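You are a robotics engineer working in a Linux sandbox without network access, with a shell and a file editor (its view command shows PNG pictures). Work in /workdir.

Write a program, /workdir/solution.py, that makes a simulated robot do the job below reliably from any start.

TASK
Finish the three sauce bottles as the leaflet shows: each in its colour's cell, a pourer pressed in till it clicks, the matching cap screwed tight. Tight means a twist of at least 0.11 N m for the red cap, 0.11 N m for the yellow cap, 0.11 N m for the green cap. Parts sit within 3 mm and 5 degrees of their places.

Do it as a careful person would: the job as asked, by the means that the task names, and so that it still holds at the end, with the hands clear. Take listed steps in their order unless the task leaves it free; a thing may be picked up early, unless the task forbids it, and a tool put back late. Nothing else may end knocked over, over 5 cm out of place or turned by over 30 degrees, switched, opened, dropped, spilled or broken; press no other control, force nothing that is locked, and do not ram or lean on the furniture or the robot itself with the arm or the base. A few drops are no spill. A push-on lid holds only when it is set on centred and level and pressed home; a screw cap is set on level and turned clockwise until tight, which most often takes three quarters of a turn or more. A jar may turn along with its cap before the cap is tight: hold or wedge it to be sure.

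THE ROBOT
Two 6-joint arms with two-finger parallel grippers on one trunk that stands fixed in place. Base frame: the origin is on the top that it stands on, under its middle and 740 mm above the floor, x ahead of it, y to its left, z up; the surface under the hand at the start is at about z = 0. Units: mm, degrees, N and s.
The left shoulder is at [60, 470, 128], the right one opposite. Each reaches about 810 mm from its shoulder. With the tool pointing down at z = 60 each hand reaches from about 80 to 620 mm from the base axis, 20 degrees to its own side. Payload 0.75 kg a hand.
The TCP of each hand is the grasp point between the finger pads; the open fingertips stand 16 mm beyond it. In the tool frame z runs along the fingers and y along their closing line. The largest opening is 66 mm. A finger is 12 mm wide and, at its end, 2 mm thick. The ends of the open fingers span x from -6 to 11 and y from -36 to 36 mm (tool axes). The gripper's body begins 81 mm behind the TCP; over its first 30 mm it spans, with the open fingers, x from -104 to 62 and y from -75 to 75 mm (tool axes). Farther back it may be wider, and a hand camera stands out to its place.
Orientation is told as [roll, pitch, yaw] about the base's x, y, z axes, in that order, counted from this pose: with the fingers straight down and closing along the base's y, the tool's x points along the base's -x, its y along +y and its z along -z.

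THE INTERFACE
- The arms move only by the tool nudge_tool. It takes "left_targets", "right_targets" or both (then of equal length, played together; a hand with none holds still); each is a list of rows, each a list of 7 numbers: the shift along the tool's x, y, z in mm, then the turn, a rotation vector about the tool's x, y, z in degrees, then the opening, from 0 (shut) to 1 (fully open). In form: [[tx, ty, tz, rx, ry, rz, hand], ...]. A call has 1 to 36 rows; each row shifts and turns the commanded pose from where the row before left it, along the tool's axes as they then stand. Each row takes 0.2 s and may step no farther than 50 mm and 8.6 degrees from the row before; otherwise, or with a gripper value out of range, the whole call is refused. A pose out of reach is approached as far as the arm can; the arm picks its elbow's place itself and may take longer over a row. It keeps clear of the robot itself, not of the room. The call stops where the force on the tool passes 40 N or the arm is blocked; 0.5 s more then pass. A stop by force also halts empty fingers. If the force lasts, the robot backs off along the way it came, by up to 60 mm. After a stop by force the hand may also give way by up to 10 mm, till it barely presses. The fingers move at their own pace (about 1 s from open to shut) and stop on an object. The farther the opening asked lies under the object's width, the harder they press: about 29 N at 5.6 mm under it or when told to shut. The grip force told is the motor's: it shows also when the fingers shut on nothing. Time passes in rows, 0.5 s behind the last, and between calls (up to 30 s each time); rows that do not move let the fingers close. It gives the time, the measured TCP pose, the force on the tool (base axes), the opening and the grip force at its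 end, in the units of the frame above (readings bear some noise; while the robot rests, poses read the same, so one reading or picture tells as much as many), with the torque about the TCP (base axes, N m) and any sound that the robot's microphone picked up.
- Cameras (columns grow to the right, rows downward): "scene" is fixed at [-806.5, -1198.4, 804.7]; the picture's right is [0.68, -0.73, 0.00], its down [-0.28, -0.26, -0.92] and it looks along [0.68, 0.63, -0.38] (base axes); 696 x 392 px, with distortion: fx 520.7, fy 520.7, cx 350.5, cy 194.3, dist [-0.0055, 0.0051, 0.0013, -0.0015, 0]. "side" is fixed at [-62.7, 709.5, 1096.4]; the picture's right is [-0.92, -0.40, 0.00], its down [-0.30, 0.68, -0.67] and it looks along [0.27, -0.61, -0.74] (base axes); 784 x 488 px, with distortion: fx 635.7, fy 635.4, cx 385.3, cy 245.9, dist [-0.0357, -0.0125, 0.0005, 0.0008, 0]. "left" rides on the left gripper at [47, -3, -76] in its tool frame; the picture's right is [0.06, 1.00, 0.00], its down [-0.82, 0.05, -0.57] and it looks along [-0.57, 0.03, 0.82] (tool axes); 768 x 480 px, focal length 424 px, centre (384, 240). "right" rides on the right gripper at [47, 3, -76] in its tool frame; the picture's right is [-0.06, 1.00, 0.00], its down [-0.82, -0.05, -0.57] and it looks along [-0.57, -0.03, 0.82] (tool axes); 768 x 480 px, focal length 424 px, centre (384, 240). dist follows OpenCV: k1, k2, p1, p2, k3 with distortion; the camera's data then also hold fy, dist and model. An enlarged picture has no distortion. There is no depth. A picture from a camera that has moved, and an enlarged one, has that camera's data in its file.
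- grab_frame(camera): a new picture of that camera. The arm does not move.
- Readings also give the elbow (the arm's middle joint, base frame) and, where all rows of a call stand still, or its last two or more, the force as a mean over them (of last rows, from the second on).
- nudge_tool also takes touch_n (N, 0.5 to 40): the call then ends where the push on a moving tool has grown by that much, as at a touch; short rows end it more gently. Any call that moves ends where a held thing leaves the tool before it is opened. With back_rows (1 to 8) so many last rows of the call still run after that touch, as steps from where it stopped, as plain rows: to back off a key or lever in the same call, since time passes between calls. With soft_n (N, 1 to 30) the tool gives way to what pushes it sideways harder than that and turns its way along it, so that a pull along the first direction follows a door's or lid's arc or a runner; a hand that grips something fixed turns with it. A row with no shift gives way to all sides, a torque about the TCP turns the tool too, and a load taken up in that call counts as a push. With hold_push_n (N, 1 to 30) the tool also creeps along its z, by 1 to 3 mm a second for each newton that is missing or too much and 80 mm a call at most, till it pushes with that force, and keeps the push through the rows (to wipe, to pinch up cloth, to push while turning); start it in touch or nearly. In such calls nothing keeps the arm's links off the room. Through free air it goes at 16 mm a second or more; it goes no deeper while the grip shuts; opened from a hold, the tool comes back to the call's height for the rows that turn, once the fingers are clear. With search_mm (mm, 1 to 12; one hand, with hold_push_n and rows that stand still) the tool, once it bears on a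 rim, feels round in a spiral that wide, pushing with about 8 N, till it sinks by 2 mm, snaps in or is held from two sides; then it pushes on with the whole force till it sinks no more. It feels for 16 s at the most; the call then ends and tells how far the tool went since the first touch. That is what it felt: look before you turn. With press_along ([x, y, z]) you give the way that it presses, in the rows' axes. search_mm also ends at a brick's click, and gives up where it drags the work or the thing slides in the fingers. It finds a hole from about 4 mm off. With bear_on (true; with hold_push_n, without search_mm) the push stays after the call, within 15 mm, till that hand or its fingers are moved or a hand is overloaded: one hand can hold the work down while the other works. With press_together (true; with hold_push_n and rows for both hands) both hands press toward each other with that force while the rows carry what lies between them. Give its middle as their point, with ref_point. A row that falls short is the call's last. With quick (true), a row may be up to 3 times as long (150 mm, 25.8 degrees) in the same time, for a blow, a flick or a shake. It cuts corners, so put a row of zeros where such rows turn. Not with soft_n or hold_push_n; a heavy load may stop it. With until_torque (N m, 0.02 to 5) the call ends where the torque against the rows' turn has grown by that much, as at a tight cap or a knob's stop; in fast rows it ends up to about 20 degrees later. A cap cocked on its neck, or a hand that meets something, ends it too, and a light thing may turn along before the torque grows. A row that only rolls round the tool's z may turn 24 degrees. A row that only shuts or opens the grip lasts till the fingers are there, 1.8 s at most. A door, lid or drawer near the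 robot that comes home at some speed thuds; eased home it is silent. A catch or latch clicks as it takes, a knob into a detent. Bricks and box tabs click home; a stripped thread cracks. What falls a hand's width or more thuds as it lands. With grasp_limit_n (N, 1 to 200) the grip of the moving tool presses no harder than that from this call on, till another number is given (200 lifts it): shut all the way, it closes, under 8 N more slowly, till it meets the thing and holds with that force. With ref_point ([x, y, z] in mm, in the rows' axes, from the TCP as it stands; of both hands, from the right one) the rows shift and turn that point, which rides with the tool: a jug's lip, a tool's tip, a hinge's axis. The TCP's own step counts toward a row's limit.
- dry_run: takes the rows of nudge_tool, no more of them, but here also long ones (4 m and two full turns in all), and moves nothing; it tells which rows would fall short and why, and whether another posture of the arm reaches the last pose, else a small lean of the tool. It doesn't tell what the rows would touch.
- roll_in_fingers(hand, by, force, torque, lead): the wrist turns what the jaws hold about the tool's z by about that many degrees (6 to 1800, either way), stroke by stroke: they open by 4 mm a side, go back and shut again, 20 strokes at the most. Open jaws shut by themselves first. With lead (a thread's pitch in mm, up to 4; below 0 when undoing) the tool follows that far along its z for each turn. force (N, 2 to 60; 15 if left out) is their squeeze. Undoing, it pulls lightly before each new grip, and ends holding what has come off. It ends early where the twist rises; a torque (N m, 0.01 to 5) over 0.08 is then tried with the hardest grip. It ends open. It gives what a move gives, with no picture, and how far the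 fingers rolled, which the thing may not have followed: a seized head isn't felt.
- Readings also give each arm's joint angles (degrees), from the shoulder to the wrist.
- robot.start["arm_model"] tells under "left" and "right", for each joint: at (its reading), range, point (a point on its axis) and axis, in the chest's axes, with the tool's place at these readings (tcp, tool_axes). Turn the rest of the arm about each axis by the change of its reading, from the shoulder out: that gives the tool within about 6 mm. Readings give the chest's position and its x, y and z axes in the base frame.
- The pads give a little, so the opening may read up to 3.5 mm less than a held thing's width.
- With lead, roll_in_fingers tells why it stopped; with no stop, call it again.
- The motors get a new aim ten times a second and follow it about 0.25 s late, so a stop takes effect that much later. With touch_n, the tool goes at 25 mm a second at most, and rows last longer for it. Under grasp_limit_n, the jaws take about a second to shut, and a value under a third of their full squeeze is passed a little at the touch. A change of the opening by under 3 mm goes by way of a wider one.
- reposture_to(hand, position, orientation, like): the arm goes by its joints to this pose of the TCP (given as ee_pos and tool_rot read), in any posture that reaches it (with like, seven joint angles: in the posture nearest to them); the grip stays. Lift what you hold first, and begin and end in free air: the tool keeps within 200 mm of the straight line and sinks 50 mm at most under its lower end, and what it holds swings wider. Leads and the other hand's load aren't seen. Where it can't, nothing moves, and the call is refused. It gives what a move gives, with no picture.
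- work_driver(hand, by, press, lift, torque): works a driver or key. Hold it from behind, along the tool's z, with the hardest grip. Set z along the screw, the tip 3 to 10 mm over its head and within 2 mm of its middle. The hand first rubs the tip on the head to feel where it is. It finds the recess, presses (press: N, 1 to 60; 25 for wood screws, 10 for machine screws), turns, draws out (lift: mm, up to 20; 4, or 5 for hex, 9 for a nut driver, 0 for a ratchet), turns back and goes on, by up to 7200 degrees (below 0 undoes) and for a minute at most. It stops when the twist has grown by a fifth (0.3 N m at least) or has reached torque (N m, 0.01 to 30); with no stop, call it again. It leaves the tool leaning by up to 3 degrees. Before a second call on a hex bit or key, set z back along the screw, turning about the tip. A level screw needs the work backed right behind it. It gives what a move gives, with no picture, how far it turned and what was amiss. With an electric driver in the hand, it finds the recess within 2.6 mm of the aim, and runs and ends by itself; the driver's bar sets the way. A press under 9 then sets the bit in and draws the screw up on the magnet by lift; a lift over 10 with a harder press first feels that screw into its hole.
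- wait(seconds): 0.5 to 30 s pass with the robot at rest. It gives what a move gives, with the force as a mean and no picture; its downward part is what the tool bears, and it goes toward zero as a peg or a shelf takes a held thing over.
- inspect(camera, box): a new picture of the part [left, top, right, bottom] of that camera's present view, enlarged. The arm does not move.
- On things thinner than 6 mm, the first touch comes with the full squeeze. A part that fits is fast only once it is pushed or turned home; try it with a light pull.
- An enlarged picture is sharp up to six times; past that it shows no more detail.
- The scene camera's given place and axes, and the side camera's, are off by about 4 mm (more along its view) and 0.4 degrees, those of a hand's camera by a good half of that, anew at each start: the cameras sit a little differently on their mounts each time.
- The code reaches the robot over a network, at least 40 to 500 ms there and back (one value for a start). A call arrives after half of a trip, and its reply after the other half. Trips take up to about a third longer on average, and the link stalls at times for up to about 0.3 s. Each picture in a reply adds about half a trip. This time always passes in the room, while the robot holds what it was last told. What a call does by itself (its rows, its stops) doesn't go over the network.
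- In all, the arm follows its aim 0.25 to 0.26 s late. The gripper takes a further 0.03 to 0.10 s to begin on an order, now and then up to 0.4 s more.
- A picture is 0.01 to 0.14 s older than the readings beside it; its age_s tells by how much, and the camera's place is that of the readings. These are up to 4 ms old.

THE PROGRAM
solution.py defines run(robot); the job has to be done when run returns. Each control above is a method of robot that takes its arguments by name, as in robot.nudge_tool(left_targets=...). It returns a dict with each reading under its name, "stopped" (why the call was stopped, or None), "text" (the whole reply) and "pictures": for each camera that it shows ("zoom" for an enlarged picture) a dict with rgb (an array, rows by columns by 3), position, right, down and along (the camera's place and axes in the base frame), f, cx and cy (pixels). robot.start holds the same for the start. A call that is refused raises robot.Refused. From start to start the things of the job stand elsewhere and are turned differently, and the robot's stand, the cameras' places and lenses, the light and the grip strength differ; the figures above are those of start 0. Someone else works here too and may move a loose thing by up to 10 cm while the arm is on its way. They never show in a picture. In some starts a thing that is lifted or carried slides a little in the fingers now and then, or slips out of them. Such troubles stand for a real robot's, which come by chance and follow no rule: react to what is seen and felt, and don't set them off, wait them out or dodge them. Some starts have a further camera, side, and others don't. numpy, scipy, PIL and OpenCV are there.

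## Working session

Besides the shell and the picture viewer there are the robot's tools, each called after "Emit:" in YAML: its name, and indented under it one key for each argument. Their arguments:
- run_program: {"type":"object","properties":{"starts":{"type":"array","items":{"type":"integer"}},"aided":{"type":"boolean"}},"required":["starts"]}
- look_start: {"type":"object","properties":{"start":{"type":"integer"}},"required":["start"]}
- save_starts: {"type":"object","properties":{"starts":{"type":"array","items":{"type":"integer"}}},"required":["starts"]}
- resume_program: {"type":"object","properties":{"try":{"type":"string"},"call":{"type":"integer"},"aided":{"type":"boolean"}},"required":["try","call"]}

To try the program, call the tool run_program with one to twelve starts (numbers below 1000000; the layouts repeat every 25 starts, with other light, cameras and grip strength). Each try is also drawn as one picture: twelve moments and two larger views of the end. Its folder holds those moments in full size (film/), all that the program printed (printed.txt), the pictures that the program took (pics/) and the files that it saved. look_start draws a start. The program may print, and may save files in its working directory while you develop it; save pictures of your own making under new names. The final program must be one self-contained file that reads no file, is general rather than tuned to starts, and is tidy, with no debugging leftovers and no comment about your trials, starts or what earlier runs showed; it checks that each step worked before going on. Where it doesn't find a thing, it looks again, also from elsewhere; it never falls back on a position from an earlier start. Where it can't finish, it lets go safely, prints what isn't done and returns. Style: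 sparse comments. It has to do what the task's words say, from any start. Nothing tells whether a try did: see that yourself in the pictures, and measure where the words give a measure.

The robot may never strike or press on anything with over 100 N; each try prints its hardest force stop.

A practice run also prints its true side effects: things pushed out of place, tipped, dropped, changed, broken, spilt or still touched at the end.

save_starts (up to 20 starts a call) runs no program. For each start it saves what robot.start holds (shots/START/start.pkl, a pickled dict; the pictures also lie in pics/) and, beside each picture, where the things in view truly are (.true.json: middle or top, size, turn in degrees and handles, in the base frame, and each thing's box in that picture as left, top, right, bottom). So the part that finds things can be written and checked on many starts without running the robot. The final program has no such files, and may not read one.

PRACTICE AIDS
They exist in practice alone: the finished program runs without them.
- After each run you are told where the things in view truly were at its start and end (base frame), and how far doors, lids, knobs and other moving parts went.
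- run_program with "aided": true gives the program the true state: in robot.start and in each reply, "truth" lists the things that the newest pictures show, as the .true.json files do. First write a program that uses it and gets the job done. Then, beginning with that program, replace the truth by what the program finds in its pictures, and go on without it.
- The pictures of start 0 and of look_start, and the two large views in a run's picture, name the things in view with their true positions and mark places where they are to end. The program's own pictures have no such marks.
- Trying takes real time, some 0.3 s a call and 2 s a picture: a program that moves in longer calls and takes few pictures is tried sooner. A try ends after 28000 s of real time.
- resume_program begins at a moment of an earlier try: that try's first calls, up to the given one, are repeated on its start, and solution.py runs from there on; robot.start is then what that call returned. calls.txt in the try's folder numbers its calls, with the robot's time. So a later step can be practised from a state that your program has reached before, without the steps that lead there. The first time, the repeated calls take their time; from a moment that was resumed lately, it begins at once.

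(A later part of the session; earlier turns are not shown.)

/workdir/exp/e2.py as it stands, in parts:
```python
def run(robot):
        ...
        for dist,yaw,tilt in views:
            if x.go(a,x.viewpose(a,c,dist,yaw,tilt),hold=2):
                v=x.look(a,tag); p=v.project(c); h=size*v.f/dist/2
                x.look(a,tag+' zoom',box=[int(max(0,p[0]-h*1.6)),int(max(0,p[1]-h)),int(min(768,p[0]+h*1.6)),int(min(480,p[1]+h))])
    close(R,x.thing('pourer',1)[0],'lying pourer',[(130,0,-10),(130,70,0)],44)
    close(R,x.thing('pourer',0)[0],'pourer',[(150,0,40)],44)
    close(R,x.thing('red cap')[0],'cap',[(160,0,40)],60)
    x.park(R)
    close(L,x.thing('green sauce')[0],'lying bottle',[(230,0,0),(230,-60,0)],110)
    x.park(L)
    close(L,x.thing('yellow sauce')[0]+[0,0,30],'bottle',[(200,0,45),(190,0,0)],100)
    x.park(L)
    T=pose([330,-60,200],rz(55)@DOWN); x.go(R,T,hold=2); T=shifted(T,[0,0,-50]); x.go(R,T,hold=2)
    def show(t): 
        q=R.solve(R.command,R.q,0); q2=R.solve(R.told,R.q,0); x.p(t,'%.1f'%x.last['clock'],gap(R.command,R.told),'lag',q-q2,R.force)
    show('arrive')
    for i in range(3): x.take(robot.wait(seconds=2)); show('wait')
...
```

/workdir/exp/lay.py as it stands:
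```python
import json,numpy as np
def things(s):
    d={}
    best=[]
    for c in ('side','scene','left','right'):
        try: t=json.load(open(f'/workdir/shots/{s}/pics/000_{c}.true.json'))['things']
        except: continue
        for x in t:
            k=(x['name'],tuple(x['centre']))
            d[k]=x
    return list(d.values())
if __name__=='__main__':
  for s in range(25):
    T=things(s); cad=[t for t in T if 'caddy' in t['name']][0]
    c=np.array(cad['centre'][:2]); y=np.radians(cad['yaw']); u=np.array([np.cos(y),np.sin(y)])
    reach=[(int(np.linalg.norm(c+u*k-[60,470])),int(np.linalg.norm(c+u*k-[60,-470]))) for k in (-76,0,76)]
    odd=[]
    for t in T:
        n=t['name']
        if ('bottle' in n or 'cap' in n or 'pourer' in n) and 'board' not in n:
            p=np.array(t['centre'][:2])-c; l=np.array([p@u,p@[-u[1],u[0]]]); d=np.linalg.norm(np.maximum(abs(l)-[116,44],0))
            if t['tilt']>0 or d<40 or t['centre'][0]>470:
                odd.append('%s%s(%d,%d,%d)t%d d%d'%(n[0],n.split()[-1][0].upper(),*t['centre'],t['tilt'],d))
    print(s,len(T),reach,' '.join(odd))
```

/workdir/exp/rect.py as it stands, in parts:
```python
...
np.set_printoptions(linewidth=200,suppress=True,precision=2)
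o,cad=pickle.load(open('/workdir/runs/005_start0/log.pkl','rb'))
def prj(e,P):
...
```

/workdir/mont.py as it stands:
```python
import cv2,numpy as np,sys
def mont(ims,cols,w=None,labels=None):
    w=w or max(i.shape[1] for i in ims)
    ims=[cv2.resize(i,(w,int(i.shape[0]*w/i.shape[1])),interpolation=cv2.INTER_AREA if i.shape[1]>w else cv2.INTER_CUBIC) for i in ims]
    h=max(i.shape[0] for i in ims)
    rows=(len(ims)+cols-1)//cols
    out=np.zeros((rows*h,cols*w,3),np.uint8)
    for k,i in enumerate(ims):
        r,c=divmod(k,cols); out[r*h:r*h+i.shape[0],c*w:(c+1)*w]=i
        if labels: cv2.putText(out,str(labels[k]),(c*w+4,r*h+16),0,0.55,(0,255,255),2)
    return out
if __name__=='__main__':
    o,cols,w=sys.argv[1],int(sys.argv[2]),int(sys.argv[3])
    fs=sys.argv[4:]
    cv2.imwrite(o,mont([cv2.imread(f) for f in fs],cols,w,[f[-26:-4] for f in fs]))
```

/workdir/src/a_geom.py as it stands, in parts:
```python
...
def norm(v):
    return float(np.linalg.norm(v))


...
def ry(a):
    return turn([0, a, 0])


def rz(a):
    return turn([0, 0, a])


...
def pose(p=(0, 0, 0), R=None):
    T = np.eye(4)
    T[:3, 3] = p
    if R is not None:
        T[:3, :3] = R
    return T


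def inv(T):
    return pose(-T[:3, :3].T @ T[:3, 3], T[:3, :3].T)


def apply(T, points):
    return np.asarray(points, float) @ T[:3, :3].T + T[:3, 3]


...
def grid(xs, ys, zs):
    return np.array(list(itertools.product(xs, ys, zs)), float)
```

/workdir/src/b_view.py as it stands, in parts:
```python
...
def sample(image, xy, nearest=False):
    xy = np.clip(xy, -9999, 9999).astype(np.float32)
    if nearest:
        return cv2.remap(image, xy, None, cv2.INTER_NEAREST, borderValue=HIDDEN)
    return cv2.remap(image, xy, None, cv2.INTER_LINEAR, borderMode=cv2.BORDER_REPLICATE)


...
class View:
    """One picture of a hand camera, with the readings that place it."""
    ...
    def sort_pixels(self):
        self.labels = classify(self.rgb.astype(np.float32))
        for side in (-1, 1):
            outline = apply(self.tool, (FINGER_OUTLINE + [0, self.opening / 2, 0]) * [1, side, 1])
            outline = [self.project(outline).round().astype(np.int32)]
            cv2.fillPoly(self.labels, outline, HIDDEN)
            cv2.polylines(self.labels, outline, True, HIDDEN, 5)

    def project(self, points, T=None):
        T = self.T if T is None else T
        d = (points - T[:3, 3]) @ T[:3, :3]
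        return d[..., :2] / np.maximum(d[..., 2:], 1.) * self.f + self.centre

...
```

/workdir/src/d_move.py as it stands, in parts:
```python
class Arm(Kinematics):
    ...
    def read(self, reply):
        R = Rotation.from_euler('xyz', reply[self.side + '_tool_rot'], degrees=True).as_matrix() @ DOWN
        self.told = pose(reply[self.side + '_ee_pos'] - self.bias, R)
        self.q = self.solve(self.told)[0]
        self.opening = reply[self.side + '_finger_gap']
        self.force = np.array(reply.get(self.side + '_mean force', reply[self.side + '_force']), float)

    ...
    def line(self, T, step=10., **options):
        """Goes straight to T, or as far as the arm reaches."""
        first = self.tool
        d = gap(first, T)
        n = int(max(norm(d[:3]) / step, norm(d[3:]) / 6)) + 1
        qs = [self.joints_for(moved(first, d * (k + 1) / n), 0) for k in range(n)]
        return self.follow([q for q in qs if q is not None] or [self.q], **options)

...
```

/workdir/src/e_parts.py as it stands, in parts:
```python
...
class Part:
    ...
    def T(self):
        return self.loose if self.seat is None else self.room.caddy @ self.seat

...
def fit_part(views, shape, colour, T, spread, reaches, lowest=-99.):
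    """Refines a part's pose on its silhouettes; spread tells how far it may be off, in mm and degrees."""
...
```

Emit:
run_program:
  starts: [0,1,6,9,13,14,19,22]
  aided: true

```text
start 0: the program ran to its end; ended at 116 s after 60 calls; force stops 0; side effects: none; picture: runs/010_start0/film.png
truly, at the start (base frame, mm): marble caddy middle [340.0, 35.0, 23.0], turned -179.0 degrees; red sauce bottle middle [374.0, 193.0, 66.0], turned 134.0 degrees; yellow sauce bottle middle [513.0, 222.0, 56.0], turned 130.0 degrees; green sauce bottle middle [192.0, 73.0, 21.0], turned -118.0 degrees; white pourer middle [175.0, -244.0, 12.0], turned -118.0 degrees; red cap middle [203.0, -117.0, 18.0], turned 59.0 degrees; white pourer middle [452.0, -410.0, 9.0], turned 175.0 degrees; yellow cap middle [380.0, -322.0, 28.0], turned -70.0 degrees; white pourer middle [400.0, -39.0, 12.0], turned 168.0 degrees; green cap middle [314.0, -196.0, 22.0], turned -114.0 degrees; cap board middle [340.0, -290.0, 10.0], turned -90.0 degrees; bottle board middle [322.0, 208.0, 5.0], turned -89.0 degrees; pepper sauce leaflet middle [612.0, -36.0, 133.0], turned -91.0 degrees; blue dish cloth middle [331.0, -572.0, 19.0]
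truly, at the end (base frame, mm): marble caddy middle [340.0, 35.0, 23.0], turned -179.0 degrees; red sauce bottle middle [374.0, 193.0, 66.0], turned 134.0 degrees; yellow sauce bottle middle [513.0, 222.0, 56.0], turned 130.0 degrees; green sauce bottle middle [192.0, 73.0, 21.0], turned -118.0 degrees; white pourer middle [175.0, -244.0, 12.0], turned -118.0 degrees; red cap middle [203.0, -117.0, 18.0], turned 59.0 degrees; white pourer middle [452.0, -410.0, 9.0], turned 175.0 degrees; yellow cap middle [380.0, -322.0, 28.0], turned -70.0 degrees; white pourer middle [400.0, -39.0, 12.0], turned 168.0 degrees; green cap middle [314.0, -196.0, 22.0], turned -114.0 degrees; red napkin middle [351.0, 509.0, 13.0]; blue dish cloth middle [331.0, -572.0, 19.0]; cap board middle [340.0, -290.0, 10.0], turned -90.0 degrees; bottle board middle [322.0, 208.0, 5.0], turned -89.0 degrees

start 1: the program ran to its end; ended at 135 s after 61 calls; force stops 0; side effects: none; picture: runs/010_start1/film.png
truly, at the start (base frame, mm): marble caddy middle [262.0, 136.0, 23.0], turned 178.0 degrees; red sauce bottle middle [430.0, 74.0, 56.0], turned -117.0 degrees; yellow sauce bottle middle [340.0, 38.0, 56.0], turned -148.0 degrees; green sauce bottle middle [232.0, 263.0, 56.0], turned 141.0 degrees; white pourer middle [426.0, -237.0, 11.0], turned 149.0 degrees; red cap middle [327.0, -241.0, 18.0], turned -123.0 degrees; white pourer middle [306.0, -47.0, 12.0], turned -29.0 degrees; yellow cap middle [214.0, -152.0, 18.0], turned 92.0 degrees; white pourer middle [392.0, -263.0, 12.0], turned -179.0 degrees; green cap middle [362.0, -25.0, 15.0], turned 7.0 degrees; cap board middle [339.0, -137.0, 10.0], turned -89.0 degrees; pepper sauce leaflet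 middle [587.0, 120.0, 133.0], turned -86.0 degrees; blue dish cloth middle [331.0, -422.0, 19.0]; bottle board middle [431.0, 420.0, 5.0], turned -90.0 degrees
truly, at the end (base frame, mm): marble caddy middle [262.0, 136.0, 23.0], turned 178.0 degrees; red sauce bottle middle [430.0, 74.0, 56.0], turned -117.0 degrees; yellow sauce bottle middle [340.0, 38.0, 56.0], turned -148.0 degrees; green sauce bottle middle [232.0, 263.0, 56.0], turned 141.0 degrees; white pourer middle [426.0, -237.0, 11.0], turned 149.0 degrees; red cap middle [327.0, -241.0, 18.0], turned -123.0 degrees; white pourer middle [306.0, -47.0, 12.0], turned -29.0 degrees; yellow cap middle [214.0, -152.0, 18.0], turned 92.0 degrees; white pourer middle [392.0, -263.0, 12.0], turned -179.0 degrees; green cap middle [362.0, -25.0, 15.0], turned 7.0 degrees; blue dish cloth middle [331.0, -422.0, 19.0]; bottle board middle [431.0, 420.0, 5.0], turned -90.0 degrees; red napkin middle [351.0, 659.0, 13.0]; cap board middle [339.0, -137.0, 10.0], turned -89.0 degrees

start 6: the program ran to its end; ended at 119 s after 61 calls; force stops 0; side effects: none; picture: runs/010_start6/film.png
truly, at the start (base frame, mm): marble caddy middle [310.0, 120.0, 23.0], turned -90.0 degrees; red sauce bottle middle [355.0, 512.0, 28.0], turned 178.0 degrees; yellow sauce bottle middle [400.0, 197.0, 56.0], turned 35.0 degrees; green sauce bottle middle [178.0, 192.0, 56.0], turned -21.0 degrees; white pourer middle [180.0, -147.0, 12.0], turned -42.0 degrees; red cap middle [274.0, -212.0, 28.0], turned -48.0 degrees; white pourer middle [422.0, -234.0, 12.0], turned 121.0 degrees; yellow cap middle [417.0, 125.0, 18.0], turned -47.0 degrees; white pourer middle [183.0, 14.0, 12.0], turned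 -125.0 degrees; green cap middle [332.0, -36.0, 18.0], turned 142.0 degrees; cap board middle [340.0, -140.0, 10.0], turned -90.0 degrees; pepper sauce leaflet middle [595.0, 135.0, 133.0], turned -91.0 degrees; bottle board middle [323.0, 370.0, 5.0], turned -91.0 degrees; blue dish cloth middle [331.0, -422.0, 19.0]
truly, at the end (base frame, mm): marble caddy middle [310.0, 120.0, 23.0], turned -90.0 degrees; red sauce bottle middle [355.0, 512.0, 28.0], turned 178.0 degrees; yellow sauce bottle middle [400.0, 197.0, 56.0], turned 35.0 degrees; green sauce bottle middle [178.0, 192.0, 56.0], turned -21.0 degrees; white pourer middle [180.0, -147.0, 12.0], turned -42.0 degrees; red cap middle [274.0, -212.0, 28.0], turned -48.0 degrees; white pourer middle [422.0, -234.0, 12.0], turned 121.0 degrees; yellow cap middle [417.0, 125.0, 18.0], turned -47.0 degrees; white pourer middle [183.0, 14.0, 12.0], turned -125.0 degrees; green cap middle [332.0, -36.0, 18.0], turned 142.0 degrees; blue dish cloth middle [331.0, -422.0, 19.0]; bottle board middle [323.0, 370.0, 5.0], turned -91.0 degrees; red napkin middle [351.0, 659.0, 13.0]; cap board middle [340.0, -140.0, 10.0], turned -90.0 degrees

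start 9: the program ran to its end; ended at 114 s after 61 calls; force stops 0; side effects: none; picture: runs/010_start9/film.png
truly, at the start (base frame, mm): marble caddy middle [253.0, 11.0, 23.0], turned -102.0 degrees; red sauce bottle middle [410.0, 145.0, 56.0], turned -114.0 degrees; yellow sauce bottle middle [541.0, 317.0, 21.0], turned 132.0 degrees; green sauce bottle middle [312.0, 382.0, 28.0], turned -179.0 degrees; white pourer middle [384.0, -138.0, 12.0], turned -125.0 degrees; red cap middle [191.0, -204.0, 18.0], turned -114.0 degrees; white pourer middle [399.0, -51.0, 12.0], turned 74.0 degrees; yellow cap middle [425.0, -273.0, 28.0], turned 82.0 degrees; white pourer middle [449.0, 4.0, 12.0], turned -85.0 degrees; green cap middle [237.0, -145.0, 18.0], turned 170.0 degrees; bottle board middle [340.0, 260.0, 5.0], turned -90.0 degrees; cap board middle [340.0, -240.0, 10.0], turned -90.0 degrees; pepper sauce leaflet middle [600.0, 3.0, 133.0], turned -93.0 degrees
truly, at the end (base frame, mm): marble caddy middle [253.0, 11.0, 23.0], turned -102.0 degrees; red sauce bottle middle [410.0, 145.0, 56.0], turned -114.0 degrees; yellow sauce bottle middle [541.0, 317.0, 21.0], turned 132.0 degrees; green sauce bottle middle [312.0, 382.0, 28.0], turned -179.0 degrees; white pourer middle [384.0, -138.0, 12.0], turned -125.0 degrees; red cap middle [191.0, -204.0, 18.0], turned -114.0 degrees; white pourer middle [399.0, -51.0, 12.0], turned 74.0 degrees; yellow cap middle [425.0, -273.0, 28.0], turned 82.0 degrees; white pourer middle [449.0, 4.0, 12.0], turned -85.0 degrees; green cap middle [237.0, -145.0, 18.0], turned 170.0 degrees; blue dish cloth middle [331.0, -522.0, 19.0]; red napkin middle [351.0, 559.0, 13.0]; bottle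 board middle [340.0, 260.0, 5.0], turned -90.0 degrees; cap board middle [340.0, -240.0, 10.0], turned -90.0 degrees

start 13: the program ran to its end; ended at 136 s after 60 calls; force stops 0; side effects: none; picture: runs/010_start13/film.png
truly, at the start (base frame, mm): marble caddy middle [257.0, 18.0, 23.0], turned -53.0 degrees; red sauce bottle middle [294.0, 299.0, 56.0], turned 111.0 degrees; yellow sauce bottle middle [550.0, 209.0, 21.0], turned -106.0 degrees; green sauce bottle middle [192.0, 271.0, 56.0], turned 61.0 degrees; white pourer middle [508.0, -305.0, 12.0], turned 139.0 degrees; red cap middle [419.0, -181.0, 15.0], turned 88.0 degrees; white pourer middle [206.0, -283.0, 12.0], turned -51.0 degrees; yellow cap middle [195.0, -198.0, 18.0], turned 133.0 degrees; white pourer middle [354.0, -164.0, 12.0], turned -4.0 degrees; green cap middle [194.0, -350.0, 18.0], turned 75.0 degrees; cap board middle [361.0, -290.0, 10.0], turned -96.0 degrees; bottle board middle [339.0, 207.0, 5.0], turned -89.0 degrees; pepper sauce leaflet middle [600.0, -62.0, 133.0], turned -92.0 degrees; blue dish cloth middle [331.0, -572.0, 19.0]
truly, at the end (base frame, mm): marble caddy middle [257.0, 18.0, 23.0], turned -53.0 degrees; red sauce bottle middle [294.0, 299.0, 56.0], turned 111.0 degrees; yellow sauce bottle middle [550.0, 209.0, 21.0], turned -106.0 degrees; green sauce bottle middle [192.0, 271.0, 56.0], turned 61.0 degrees; white pourer middle [508.0, -305.0, 12.0], turned 139.0 degrees; red cap middle [419.0, -181.0, 15.0], turned 88.0 degrees; white pourer middle [206.0, -283.0, 12.0], turned -51.0 degrees; yellow cap middle [195.0, -198.0, 18.0], turned 133.0 degrees; white pourer middle [354.0, -164.0, 12.0], turned -4.0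 degrees; green cap middle [194.0, -350.0, 18.0], turned 75.0 degrees; red napkin middle [351.0, 509.0, 13.0]; blue dish cloth middle [331.0, -572.0, 19.0]; cap board middle [361.0, -290.0, 10.0], turned -96.0 degrees; bottle board middle [339.0, 207.0, 5.0], turned -89.0 degrees

start 14: the program ran to its end; ended at 113 s after 61 calls; force stops 0; side effects: none; picture: runs/010_start14/film.png
truly, at the start (base frame, mm): marble caddy middle [310.0, 20.0, 23.0], turned -90.0 degrees; red sauce bottle middle [345.0, 158.0, 54.0], turned -90.0 degrees; yellow sauce bottle middle [332.0, 397.0, 28.0], turned -180.0 degrees; green sauce bottle middle [421.0, 343.0, 56.0], turned -109.0 degrees; white pourer middle [431.0, 40.0, 12.0], turned -113.0 degrees; red cap middle [438.0, -364.0, 18.0], turned 10.0 degrees; white pourer middle [194.0, 35.0, 12.0], turned 3.0 degrees; yellow cap middle [438.0, -65.0, 18.0], turned -24.0 degrees; white pourer middle [383.0, 35.0, 12.0], turned 57.0 degrees; green cap middle [175.0, -248.0, 18.0], turned -144.0 degrees; bottle board middle [340.0, 260.0, 5.0], turned -90.0 degrees; cap board middle [342.0, -215.0, 10.0], turned -73.0 degrees; pepper sauce leaflet middle [591.0, 58.0, 133.0], turned -92.0 degrees; red napkin middle [351.0, 559.0, 13.0]
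truly, at the end (base frame, mm): marble caddy middle [310.0, 20.0, 23.0], turned -90.0 degrees; red sauce bottle middle [345.0, 158.0, 54.0], turned -90.0 degrees; yellow sauce bottle middle [332.0, 397.0, 28.0], turned -180.0 degrees; green sauce bottle middle [421.0, 343.0, 56.0], turned -109.0 degrees; white pourer middle [431.0, 40.0, 12.0], turned -113.0 degrees; red cap middle [438.0, -364.0, 18.0], turned 10.0 degrees; white pourer middle [194.0, 35.0, 12.0], turned 3.0 degrees; yellow cap middle [438.0, -65.0, 18.0], turned -24.0 degrees; white pourer middle [383.0, 35.0, 12.0], turned 57.0 degrees; green cap middle [175.0, -248.0, 18.0], turned -144.0 degrees; blue dish cloth middle [331.0, -522.0, 19.0]; red napkin middle [351.0, 559.0, 13.0]; bottle board middle [340.0, 260.0, 5.0], turned -90.0 degrees; cap board middle [342.0, -215.0, 10.0], turned -73.0 degrees

start 19: the program ran to its end; ended at 100 s after 49 calls; force stops 0; side effects: none; picture: runs/010_start19/film.png
truly, at the start (base frame, mm): marble caddy middle [254.0, -42.0, 23.0], turned -15.0 degrees; red sauce bottle middle [183.0, 82.0, 56.0], turned -1.0 degrees; yellow sauce bottle middle [420.0, 37.0, 21.0], turned 169.0 degrees; green sauce bottle middle [343.0, 201.0, 66.0], turned 142.0 degrees; white pourer middle [171.0, -290.0, 12.0], turned 123.0 degrees; red cap middle [302.0, -226.0, 16.0], turned -3.0 degrees; white pourer middle [459.0, -415.0, 12.0], turned 13.0 degrees; yellow cap middle [428.0, -200.0, 18.0], turned 105.0 degrees; white pourer middle [482.0, -375.0, 12.0], turned 164.0 degrees; green cap middle [400.0, -146.0, 18.0], turned -101.0 degrees; red napkin middle [351.0, 460.0, 13.0]; cap board middle [340.0, -340.0, 10.0], turned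 -90.0 degrees; pepper sauce leaflet middle [607.0, -113.0, 133.0], turned -90.0 degrees; blue dish cloth middle [331.0, -622.0, 19.0]; bottle board middle [340.0, 160.0, 5.0], turned -90.0 degrees
truly, at the end (base frame, mm): marble caddy middle [254.0, -42.0, 23.0], turned -15.0 degrees; red sauce bottle middle [183.0, 82.0, 56.0], turned -1.0 degrees; yellow sauce bottle middle [420.0, 37.0, 21.0], turned 169.0 degrees; green sauce bottle middle [343.0, 201.0, 66.0], turned 142.0 degrees; white pourer middle [171.0, -290.0, 12.0], turned 123.0 degrees; red cap middle [302.0, -226.0, 16.0], turned -3.0 degrees; white pourer middle [459.0, -415.0, 12.0], turned 13.0 degrees; yellow cap middle [428.0, -200.0, 18.0], turned 105.0 degrees; white pourer middle [482.0, -375.0, 12.0], turned 164.0 degrees; green cap middle [400.0, -146.0, 18.0], turned -101.0 degrees; red napkin middle [351.0, 460.0, 13.0]; cap board middle [340.0, -340.0, 10.0], turned -90.0 degrees; blue dish cloth middle [331.0, -622.0, 19.0]; bottle board middle [340.0, 160.0, 5.0], turned -90.0 degrees

start 22: the program ran to its end; ended at 142 s after 61 calls; force stops 0; side effects: none; picture: runs/010_start22/film.png
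truly, at the start (base frame, mm): marble caddy middle [317.0, 7.0, 23.0], turned -91.0 degrees; red sauce bottle middle [189.0, 111.0, 56.0], turned -32.0 degrees; yellow sauce bottle middle [312.0, 172.0, 56.0], turned 175.0 degrees; green sauce bottle middle [142.0, 310.0, 21.0], turned 41.0 degrees; white pourer middle [423.0, 75.0, 12.0], turned 52.0 degrees; red cap middle [200.0, -277.0, 18.0], turned -163.0 degrees; white pourer middle [401.0, -65.0, 12.0], turned 45.0 degrees; yellow cap middle [385.0, -354.0, 15.0], turned -5.0 degrees; white pourer middle [436.0, -126.0, 12.0], turned 68.0 degrees; green cap middle [225.0, -18.0, 18.0], turned 27.0 degrees; bottle board middle [342.0, 310.0, 5.0], turned -93.0 degrees; cap board middle [340.0, -240.0, 10.0], turned -90.0 degrees; pepper sauce leaflet middle [569.0, -11.0, 133.0], turned -90.0 degrees
truly, at the end (base frame, mm): marble caddy middle [317.0, 7.0, 23.0], turned -91.0 degrees; red sauce bottle middle [189.0, 111.0, 56.0], turned -32.0 degrees; yellow sauce bottle middle [312.0, 172.0, 56.0], turned 175.0 degrees; green sauce bottle middle [142.0, 310.0, 21.0], turned 41.0 degrees; white pourer middle [423.0, 75.0, 12.0], turned 52.0 degrees; red cap middle [200.0, -277.0, 18.0], turned -163.0 degrees; white pourer middle [401.0, -65.0, 12.0], turned 45.0 degrees; yellow cap middle [385.0, -354.0, 15.0], turned -5.0 degrees; white pourer middle [436.0, -126.0, 12.0], turned 68.0 degrees; green cap middle [225.0, -18.0, 18.0], turned 27.0 degrees; blue dish cloth middle [331.0, -522.0, 19.0]; red napkin middle [351.0, 560.0, 13.0]; bottle board middle [342.0, 310.0, 5.0], turned -93.0 degrees; cap board middle [340.0, -240.0, 10.0], turned -90.0 degrees
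```

```bash
cd /workdir; grep -v none runs/010_start19/out.txt | cut -c1-150; grep -v none runs/010_start6/out.txt | cut -c1-150; for s in 0 1 6 9 13 14 19 22; do tail -1 runs/010_start$s/out.txt; done; ls runs/010_start6/pics | sed -n 5,14p
cat > exp/ld.py <<'E'
import sys,glob,pickle,types; sys.path[:0]=['/workdir','/workdir/exp']
import numpy as np,cv2
from mont import mont
from lay import things
np.set_printoptions(linewidth=200,suppress=True,precision=2)
M=types.ModuleType('M'); exec(compile(''.join(open(f).read() for f in sorted(glob.glob('/workdir/src/*.py'))),'ALL','exec'),M.__dict__)
def load(run):
    out,caddy,arms=pickle.load(open(f'/workdir/runs/{run}/log.pkl','rb')); views=[]
    for d in out:
        v=M.View.__new__(M.View); v.__dict__.update({k:d[k] for k in d if k!='tool'})
        v.arm=types.SimpleNamespace(mount=M.inv(d['tool'])@d['T'],fingers=np.eye(4),side=d['side']); v.place=lambda:None
        v.rgb=cv2.imread(f"/workdir/runs/{run}/pics/{d['n']:03d}_{d['side']}.png")[...,::-1].copy(); v.sort_pixels(); views.append(v)
    return views,caddy
RUNS=['010_start%d'%s for s in (0,1,6,9,13,14,19,22)]
E
cat > exp/mos.py <<'E'
from ld import *
ims=[]
for run in RUNS[2:6]:
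    views,caddy=load(run)
    xs,ys=np.arange(620,60,-1.5),np.arange(600,-560,-1.5)
    G=M.grid(xs,ys,[3]).reshape(len(xs),len(ys),3); st=[]
    for v in views:
        xy=v.project(G); im=M.sample(v.rgb,xy).astype(np.float32); im[(M.sample(v.labels,xy,True)==M.HIDDEN)|(np.linalg.norm(G-v.T[:3,3],axis=2)>600)]=np.nan; st.append(im)
    ims.append(np.nan_to_num(np.nanmedian(st,0))[...,::-1].astype(np.uint8))
cv2.imwrite('v/a.jpg',mont(ims,2))
E
python3 exp/mos.py 2>&1 | tail -3
```

```text
 27 cal right survey [ 1.47  1.28 -5.6  -1.6   1.83 -0.02] 87 [  44.96   -0.23   77.88   -0.36  102.13 -108.42]
 29 cal right survey [11.83 -4.88  5.56  0.9  -0.66 -0.04] 125 [100.79 -15.33  99.84 -17.56 105.07  34.02]
 37 cal right survey [ 0.21  1.25 -0.77  0.11  0.09  0.21] 92 [  13.93   14.4    64.9    16.73   86.93 -146.16]
 41 cal right cal [-0.25  0.42  0.67  0.15  0.01  0.12] 98 [  64.24   33.98   45.74   -0.43   97.5  -154.84]
 43 cal right cal [-1.58  0.75 -0.1  -0.24  0.18  0.08] 133 [ 60.58 -22.58 121.21  13.    54.87  13.15]
 45 cal right cal [ 0.59  0.1  -0.01 -0.21 -0.17 -0.13] 114 [50.31 18.96 75.08 23.7  93.16 14.1 ]
 47 cal right cal [ 0.15  0.12 -0.23 -0.04  0.17  0.1 ] 132 [ 72.1   -4.99  95.49 -17.65  68.54 -85.51]
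 49 caddy [array([244.51, -42.81, -14.73])] 99.8
 10 cal left survey [ -0.68  -1.37 -10.66   1.71  -0.85   0.01] 129 [-37.52 -26.84 107.16 -24.85  98.93 -40.87]
 12 cal left survey [-0.11  1.89  2.37 -0.17  0.14  0.3 ] 116 [ -70.77   19.68   51.1    -1.91  110.09 -157.32]
 14 cal left survey [ 0.64  0.5   0.4  -0.17 -0.16 -0.05] 121 [ -82.63   -0.56   77.36   -1.22  102.05 -109.31]
 16 cal left survey [ 0.46 -0.63 -0.23 -0.14  0.11  0.07] 97 [ -53.17   -5.86   86.7     0.95   74.46 -135.96]
 18 cal left survey [0.16 0.11 0.02 0.15 0.07 0.02] 122 [-13.27   7.97  74.41 -21.4  106.24  21.68]
 20 cal left survey [-0.06  0.39 -0.23  0.07  0.21  0.01] 117 [-42.66  30.44  28.7   12.94 112.14 123.94]
 22 cal left cal [ 0.28  0.44 -0.08  0.02 -0.   -0.09] 122 [-24.52  20.39  71.14 -28.25  92.41 146.02]
 24 cal left cal [-0.07 -0.16  0.15  0.13 -0.04  0.02] 177 [-61.18  -8.94 108.13  17.06  61.75  79.95]
 26 cal left cal [ 0.15  0.52 -0.27  0.03  0.04 -0.02] 173 [-83.36 -14.55 114.55  25.81  75.6  -38.06]
 28 cal left cal [-0.05  0.17  0.4  -0.03 -0.   -0.02] 156 [-75.23   4.06  97.48  16.28  76.57 -84.69]
 30 cal left cal [-0.19 -0.06 -0.21  0.06 -0.04  0.04] 167 [-45.75 -30.85 127.02 -16.3   59.06 -14.02]
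 39 cal right survey [-25.31   2.33 -11.92  -1.18   2.33   3.39] 105 [ 61.44 -35.78 113.51  13.69  82.24  91.24]
 51 cal right cal [  9.16 -11.54  -0.34  -0.68   0.71  -0.5 ] 180 [ 70.59  33.33  42.14 -17.73  83.2  -90.41]
 53 cal right cal [ 0.84 -0.72 -1.17 -0.2  -0.35 -0.03] 174 [59.8  42.58 34.23 16.2  92.21 26.19]
 55 cal right cal [ 1.41  0.27  0.46  0.03 -0.1  -0.06] 166 [ 80.72  14.68  81.4  -13.93  56.83  74.95]
 57 cal right cal [ 0.13 -0.02  0.32 -0.19 -0.08 -0.01] 166 [ 72.22  34.4   49.38  -1.45  68.86 128.14]
 59 cal right cal [-0.68 -0.69 -1.19 -0.24  0.24  0.16] 136 [  48.28   43.04   32.48   20.76   87.38 -101.11]
 61 caddy [array([305.19, 119.95, -90.21])] 119.1
 60 caddy [array([ 337.72,   36.01, -179.24])] 116.5
 61 caddy [array([269.46, 129.41, 176.85])] 134.9
 61 caddy [array([305.19, 119.95, -90.21])] 119.1
 61 caddy [array([ 248.68,    8.74, -102.12])] 114.1
 60 caddy [array([261.42,  17.55, -52.59])] 135.5
 61 caddy [array([313.96,  18.7 , -90.04])] 113.2
 49 caddy [array([244.51, -42.81, -14.73])] 99.8
 61 caddy [array([317.13,   6.78, -91.07])] 141.6
000_scene.json
000_scene.png
000_side.json
000_side.png
005_left.json
005_left.png
008_left.json
008_left.png
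010_left.json
010_left.png
    v.rgb=cv2.imread(f"/workdir/runs/{run}/pics/{d['n']:03d}_{d['side']}.png")[...,::-1].copy(); v.sort_pixels(); views.append(v)
          ~~~~~~~~~~~~~~~~~~~~~~~~~~~~~~~~~~~~~~~~~~~~~~~~~~~~~~~~~~~~~~~~~~~~^^^^^^^^^^
TypeError: 'NoneType' object is not subscriptable
```

View /workdir/v/a.jpg

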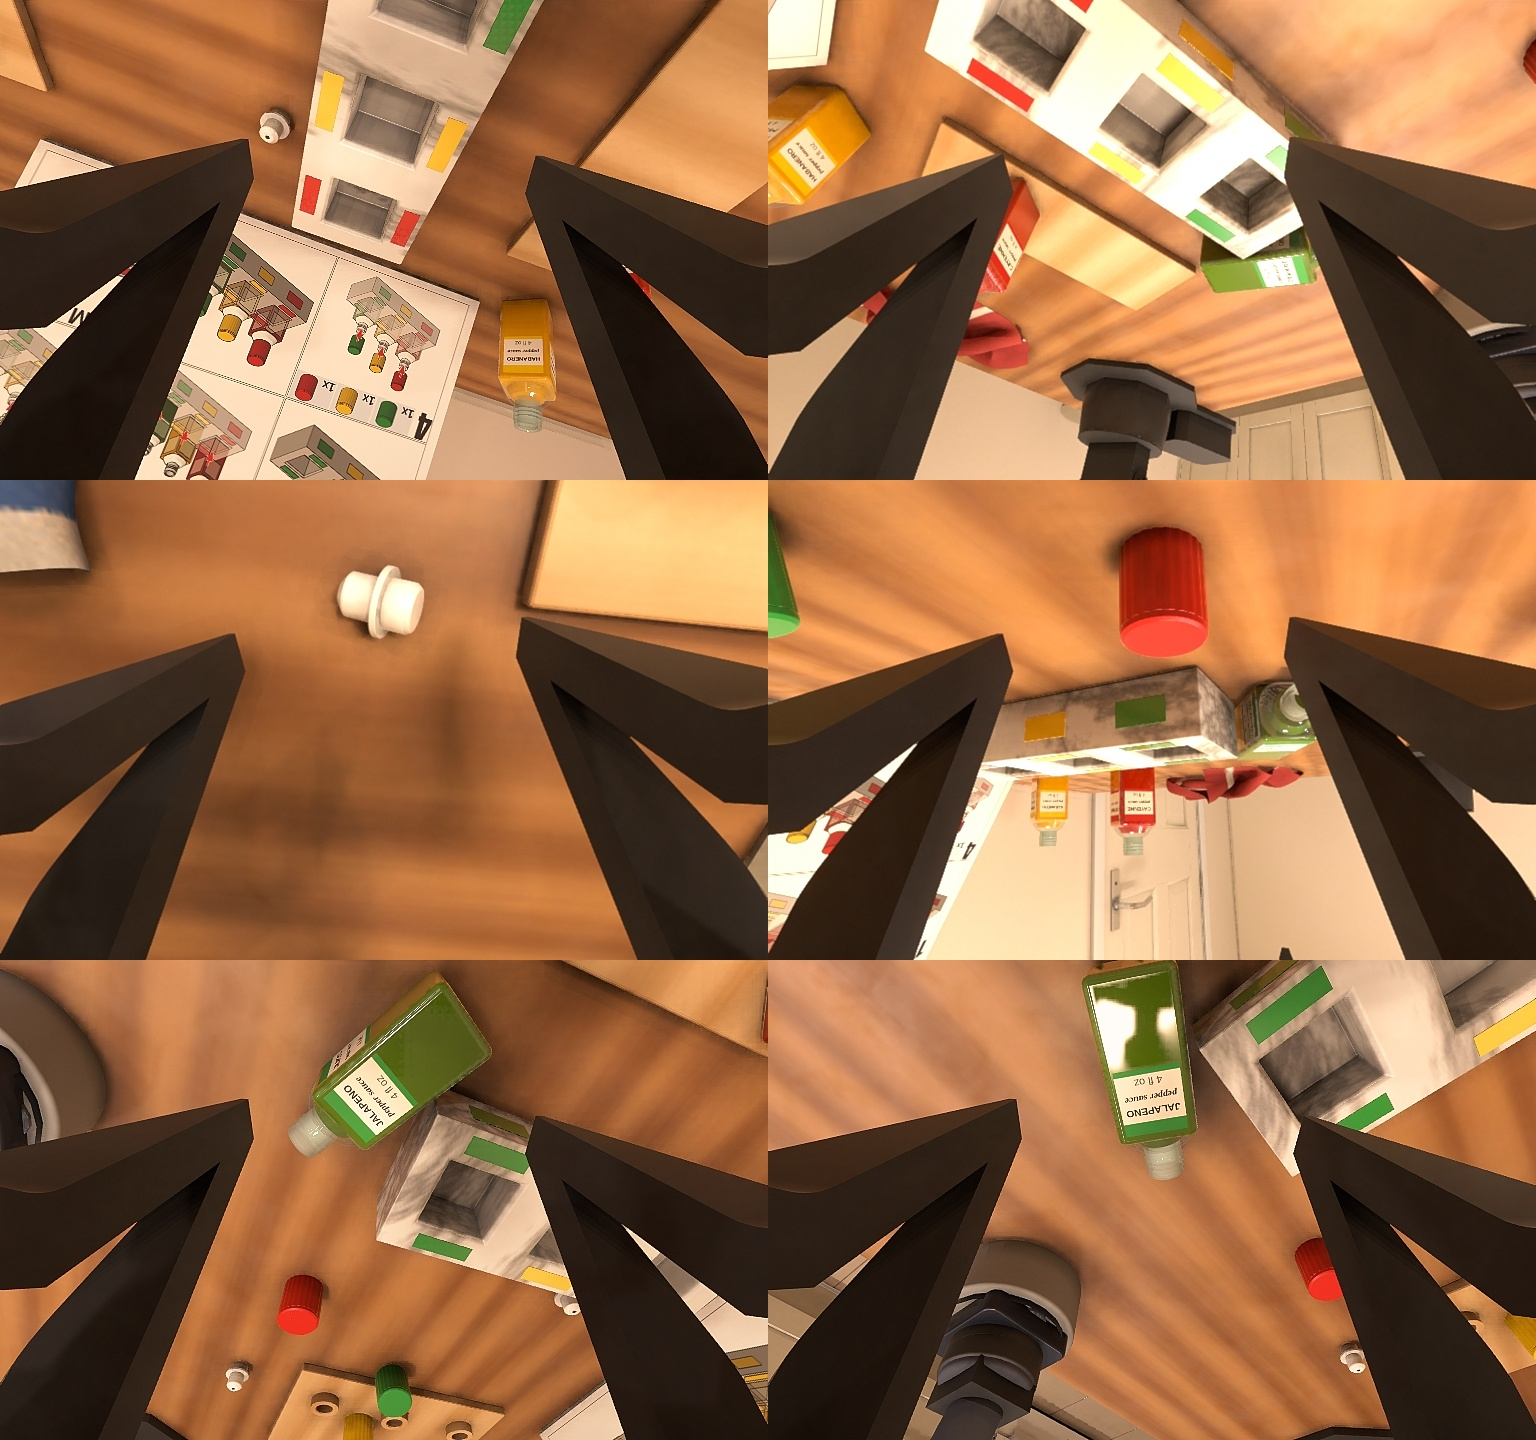

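```bash
cd /workdir; python3 - <<'E'
s=open('exp/ld.py').read()
s=s.replace("    for d in out:\n","    files=sorted(glob.glob(f'/workdir/runs/{run}/pics/*_left.png')+glob.glob(f'/workdir/runs/{run}/pics/*_right.png')); assert len(files)==len(out),(len(files),len(out))\n    for d,fn in zip(out,files):\n")
s=s.replace('''f"/workdir/runs/{run}/pics/{d['n']:03d}_{d['side']}.png"''','fn')
open('exp/ld.py','w').write(s)
E
rm v/a.jpg; python3 exp/mos.py 2>&1 | tail -3
```

```text
/workdir/exp/mos.py:9: RuntimeWarning: All-NaN slice encountered
  ims.append(np.nan_to_num(np.nanmedian(st,0))[...,::-1].astype(np.uint8))
```

View /workdir/v/a.jpg

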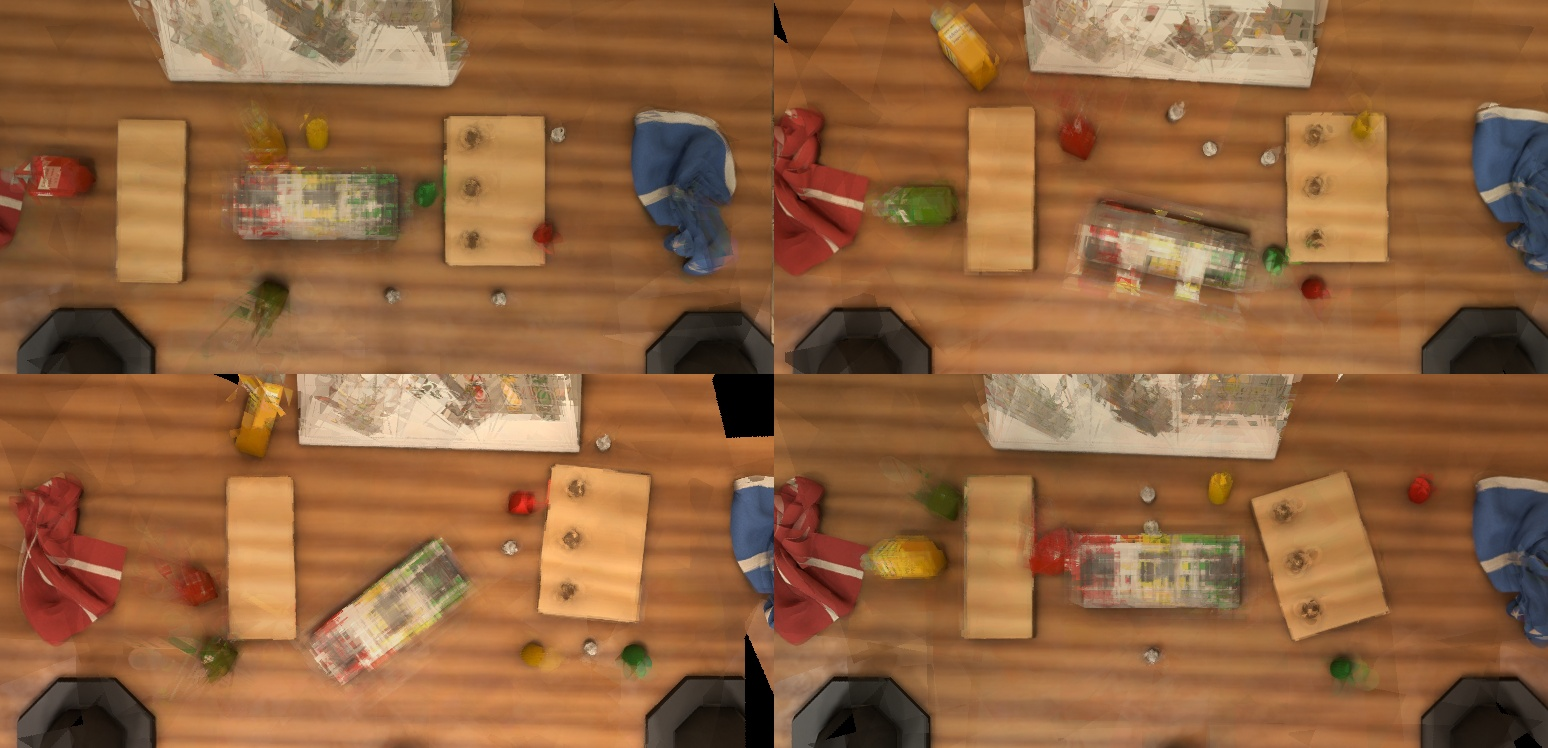

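```bash
cd /workdir; cat >> exp/ld.py <<'E'
def load2(run):
    out,caddy=pickle.load(open(f'/workdir/runs/{run}/log.pkl','rb'))[:2]; views=[]
    for d in out:
        v=M.View.__new__(M.View); v.__dict__.update({k:d[k] for k in d if k not in('tool','png')})
        tool=d.get('tool',d['T']@M.inv(M.pose([47,0,-76],np.array([[0,1,0],[-.82,0,-.57],[-.57,0,.82]]).T)))
        v.arm=types.SimpleNamespace(mount=M.inv(tool)@d['T'],fingers=np.eye(4),side=d['side']); v.place=lambda:None
        v.rgb=cv2.imdecode(d['png'],1)[...,::-1].copy(); v.sort_pixels(); views.append(v)
    return views,caddy
E
cat > exp/lab.py <<'E'
from ld import *
views,caddy=load2('008_start4'); vs=[v for v in views if v.tag=='bottle']
T=M.pose([249,340,10]+(caddy[:3,3]-[261,-10,0]),M.rz(-62))
f=M.fit_part(vs,M.BOTTLE,M.YELLOW,T,(6,6,4,3,3,10),(8,6,4,2,1,1)); T=f['T']; print(T[:3,3],f['share'])
def face(v,T):
    k=max(range(4),key=lambda k:(T[:3,:3]@M.rz(90*k))[:,0]@(v.T[:3,3]-T[:3,3])); F=T@M.pose(R=M.rz(90*k))
    zs,ys=np.arange(116,-4,-1/6),np.arange(-26,26,1/6)
    G=M.apply(F,M.grid([21],ys,zs)).reshape(len(ys),len(zs),3).transpose(1,0,2)
    im=M.sample(v.rgb,v.project(G))[...,::-1].copy()
    for z in range(0,111,10): cv2.line(im,(0,(116-z)*6),(12,(116-z)*6),(255,0,0),1); cv2.putText(im,str(z),(12,(116-z)*6+4),0,.35,(255,0,0))
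    for y in (-20,-15,15,20): cv2.line(im,((y+26)*6,0),((y+26)*6,200),(255,0,0),1)
    return im
ims=[face(v,T) for v in vs[:2]]
views,caddy=load2('005_start0'); vs=[v for v in views if v.tag=='lying bottle']
best=None
for yaw in (-118,62,-28,152):
    R=M.rz(yaw)@M.ry(90); T=M.pose(np.array([192,73,21])+(caddy[:3,3]-[340,35,0])-R[:,2]*56,R)
    f=M.fit_part(vs,M.BOTTLE,M.GREEN,T,(6,6,1,3,3,10),(8,6,4,2,1,1))
    if f and (not best or f['count']>best['count']): best=f
print(best)
ims+=[face(v,best['T']) for v in vs]
cv2.imwrite('v/a.png',np.hstack(ims))
E
python3 exp/lab.py
```

```text
[250.93 337.59  10.05] 0.6693548387096774
{'T': array([[  0.01,   0.88,  -0.48, 215.92],
       [ -0.01,  -0.48,  -0.88, 122.74],
       [ -1.  ,   0.01,   0.  ,  20.03],
       [  0.  ,   0.  ,   0.  ,   1.  ]]), 'count': 145, 'share': np.float64(0.6651376146788991), 'spread': array([0.15, 0.19, 0.41, 0.5 , 0.66, 0.17]), 'bias': np.float64(-0.19764355328904604)}
```

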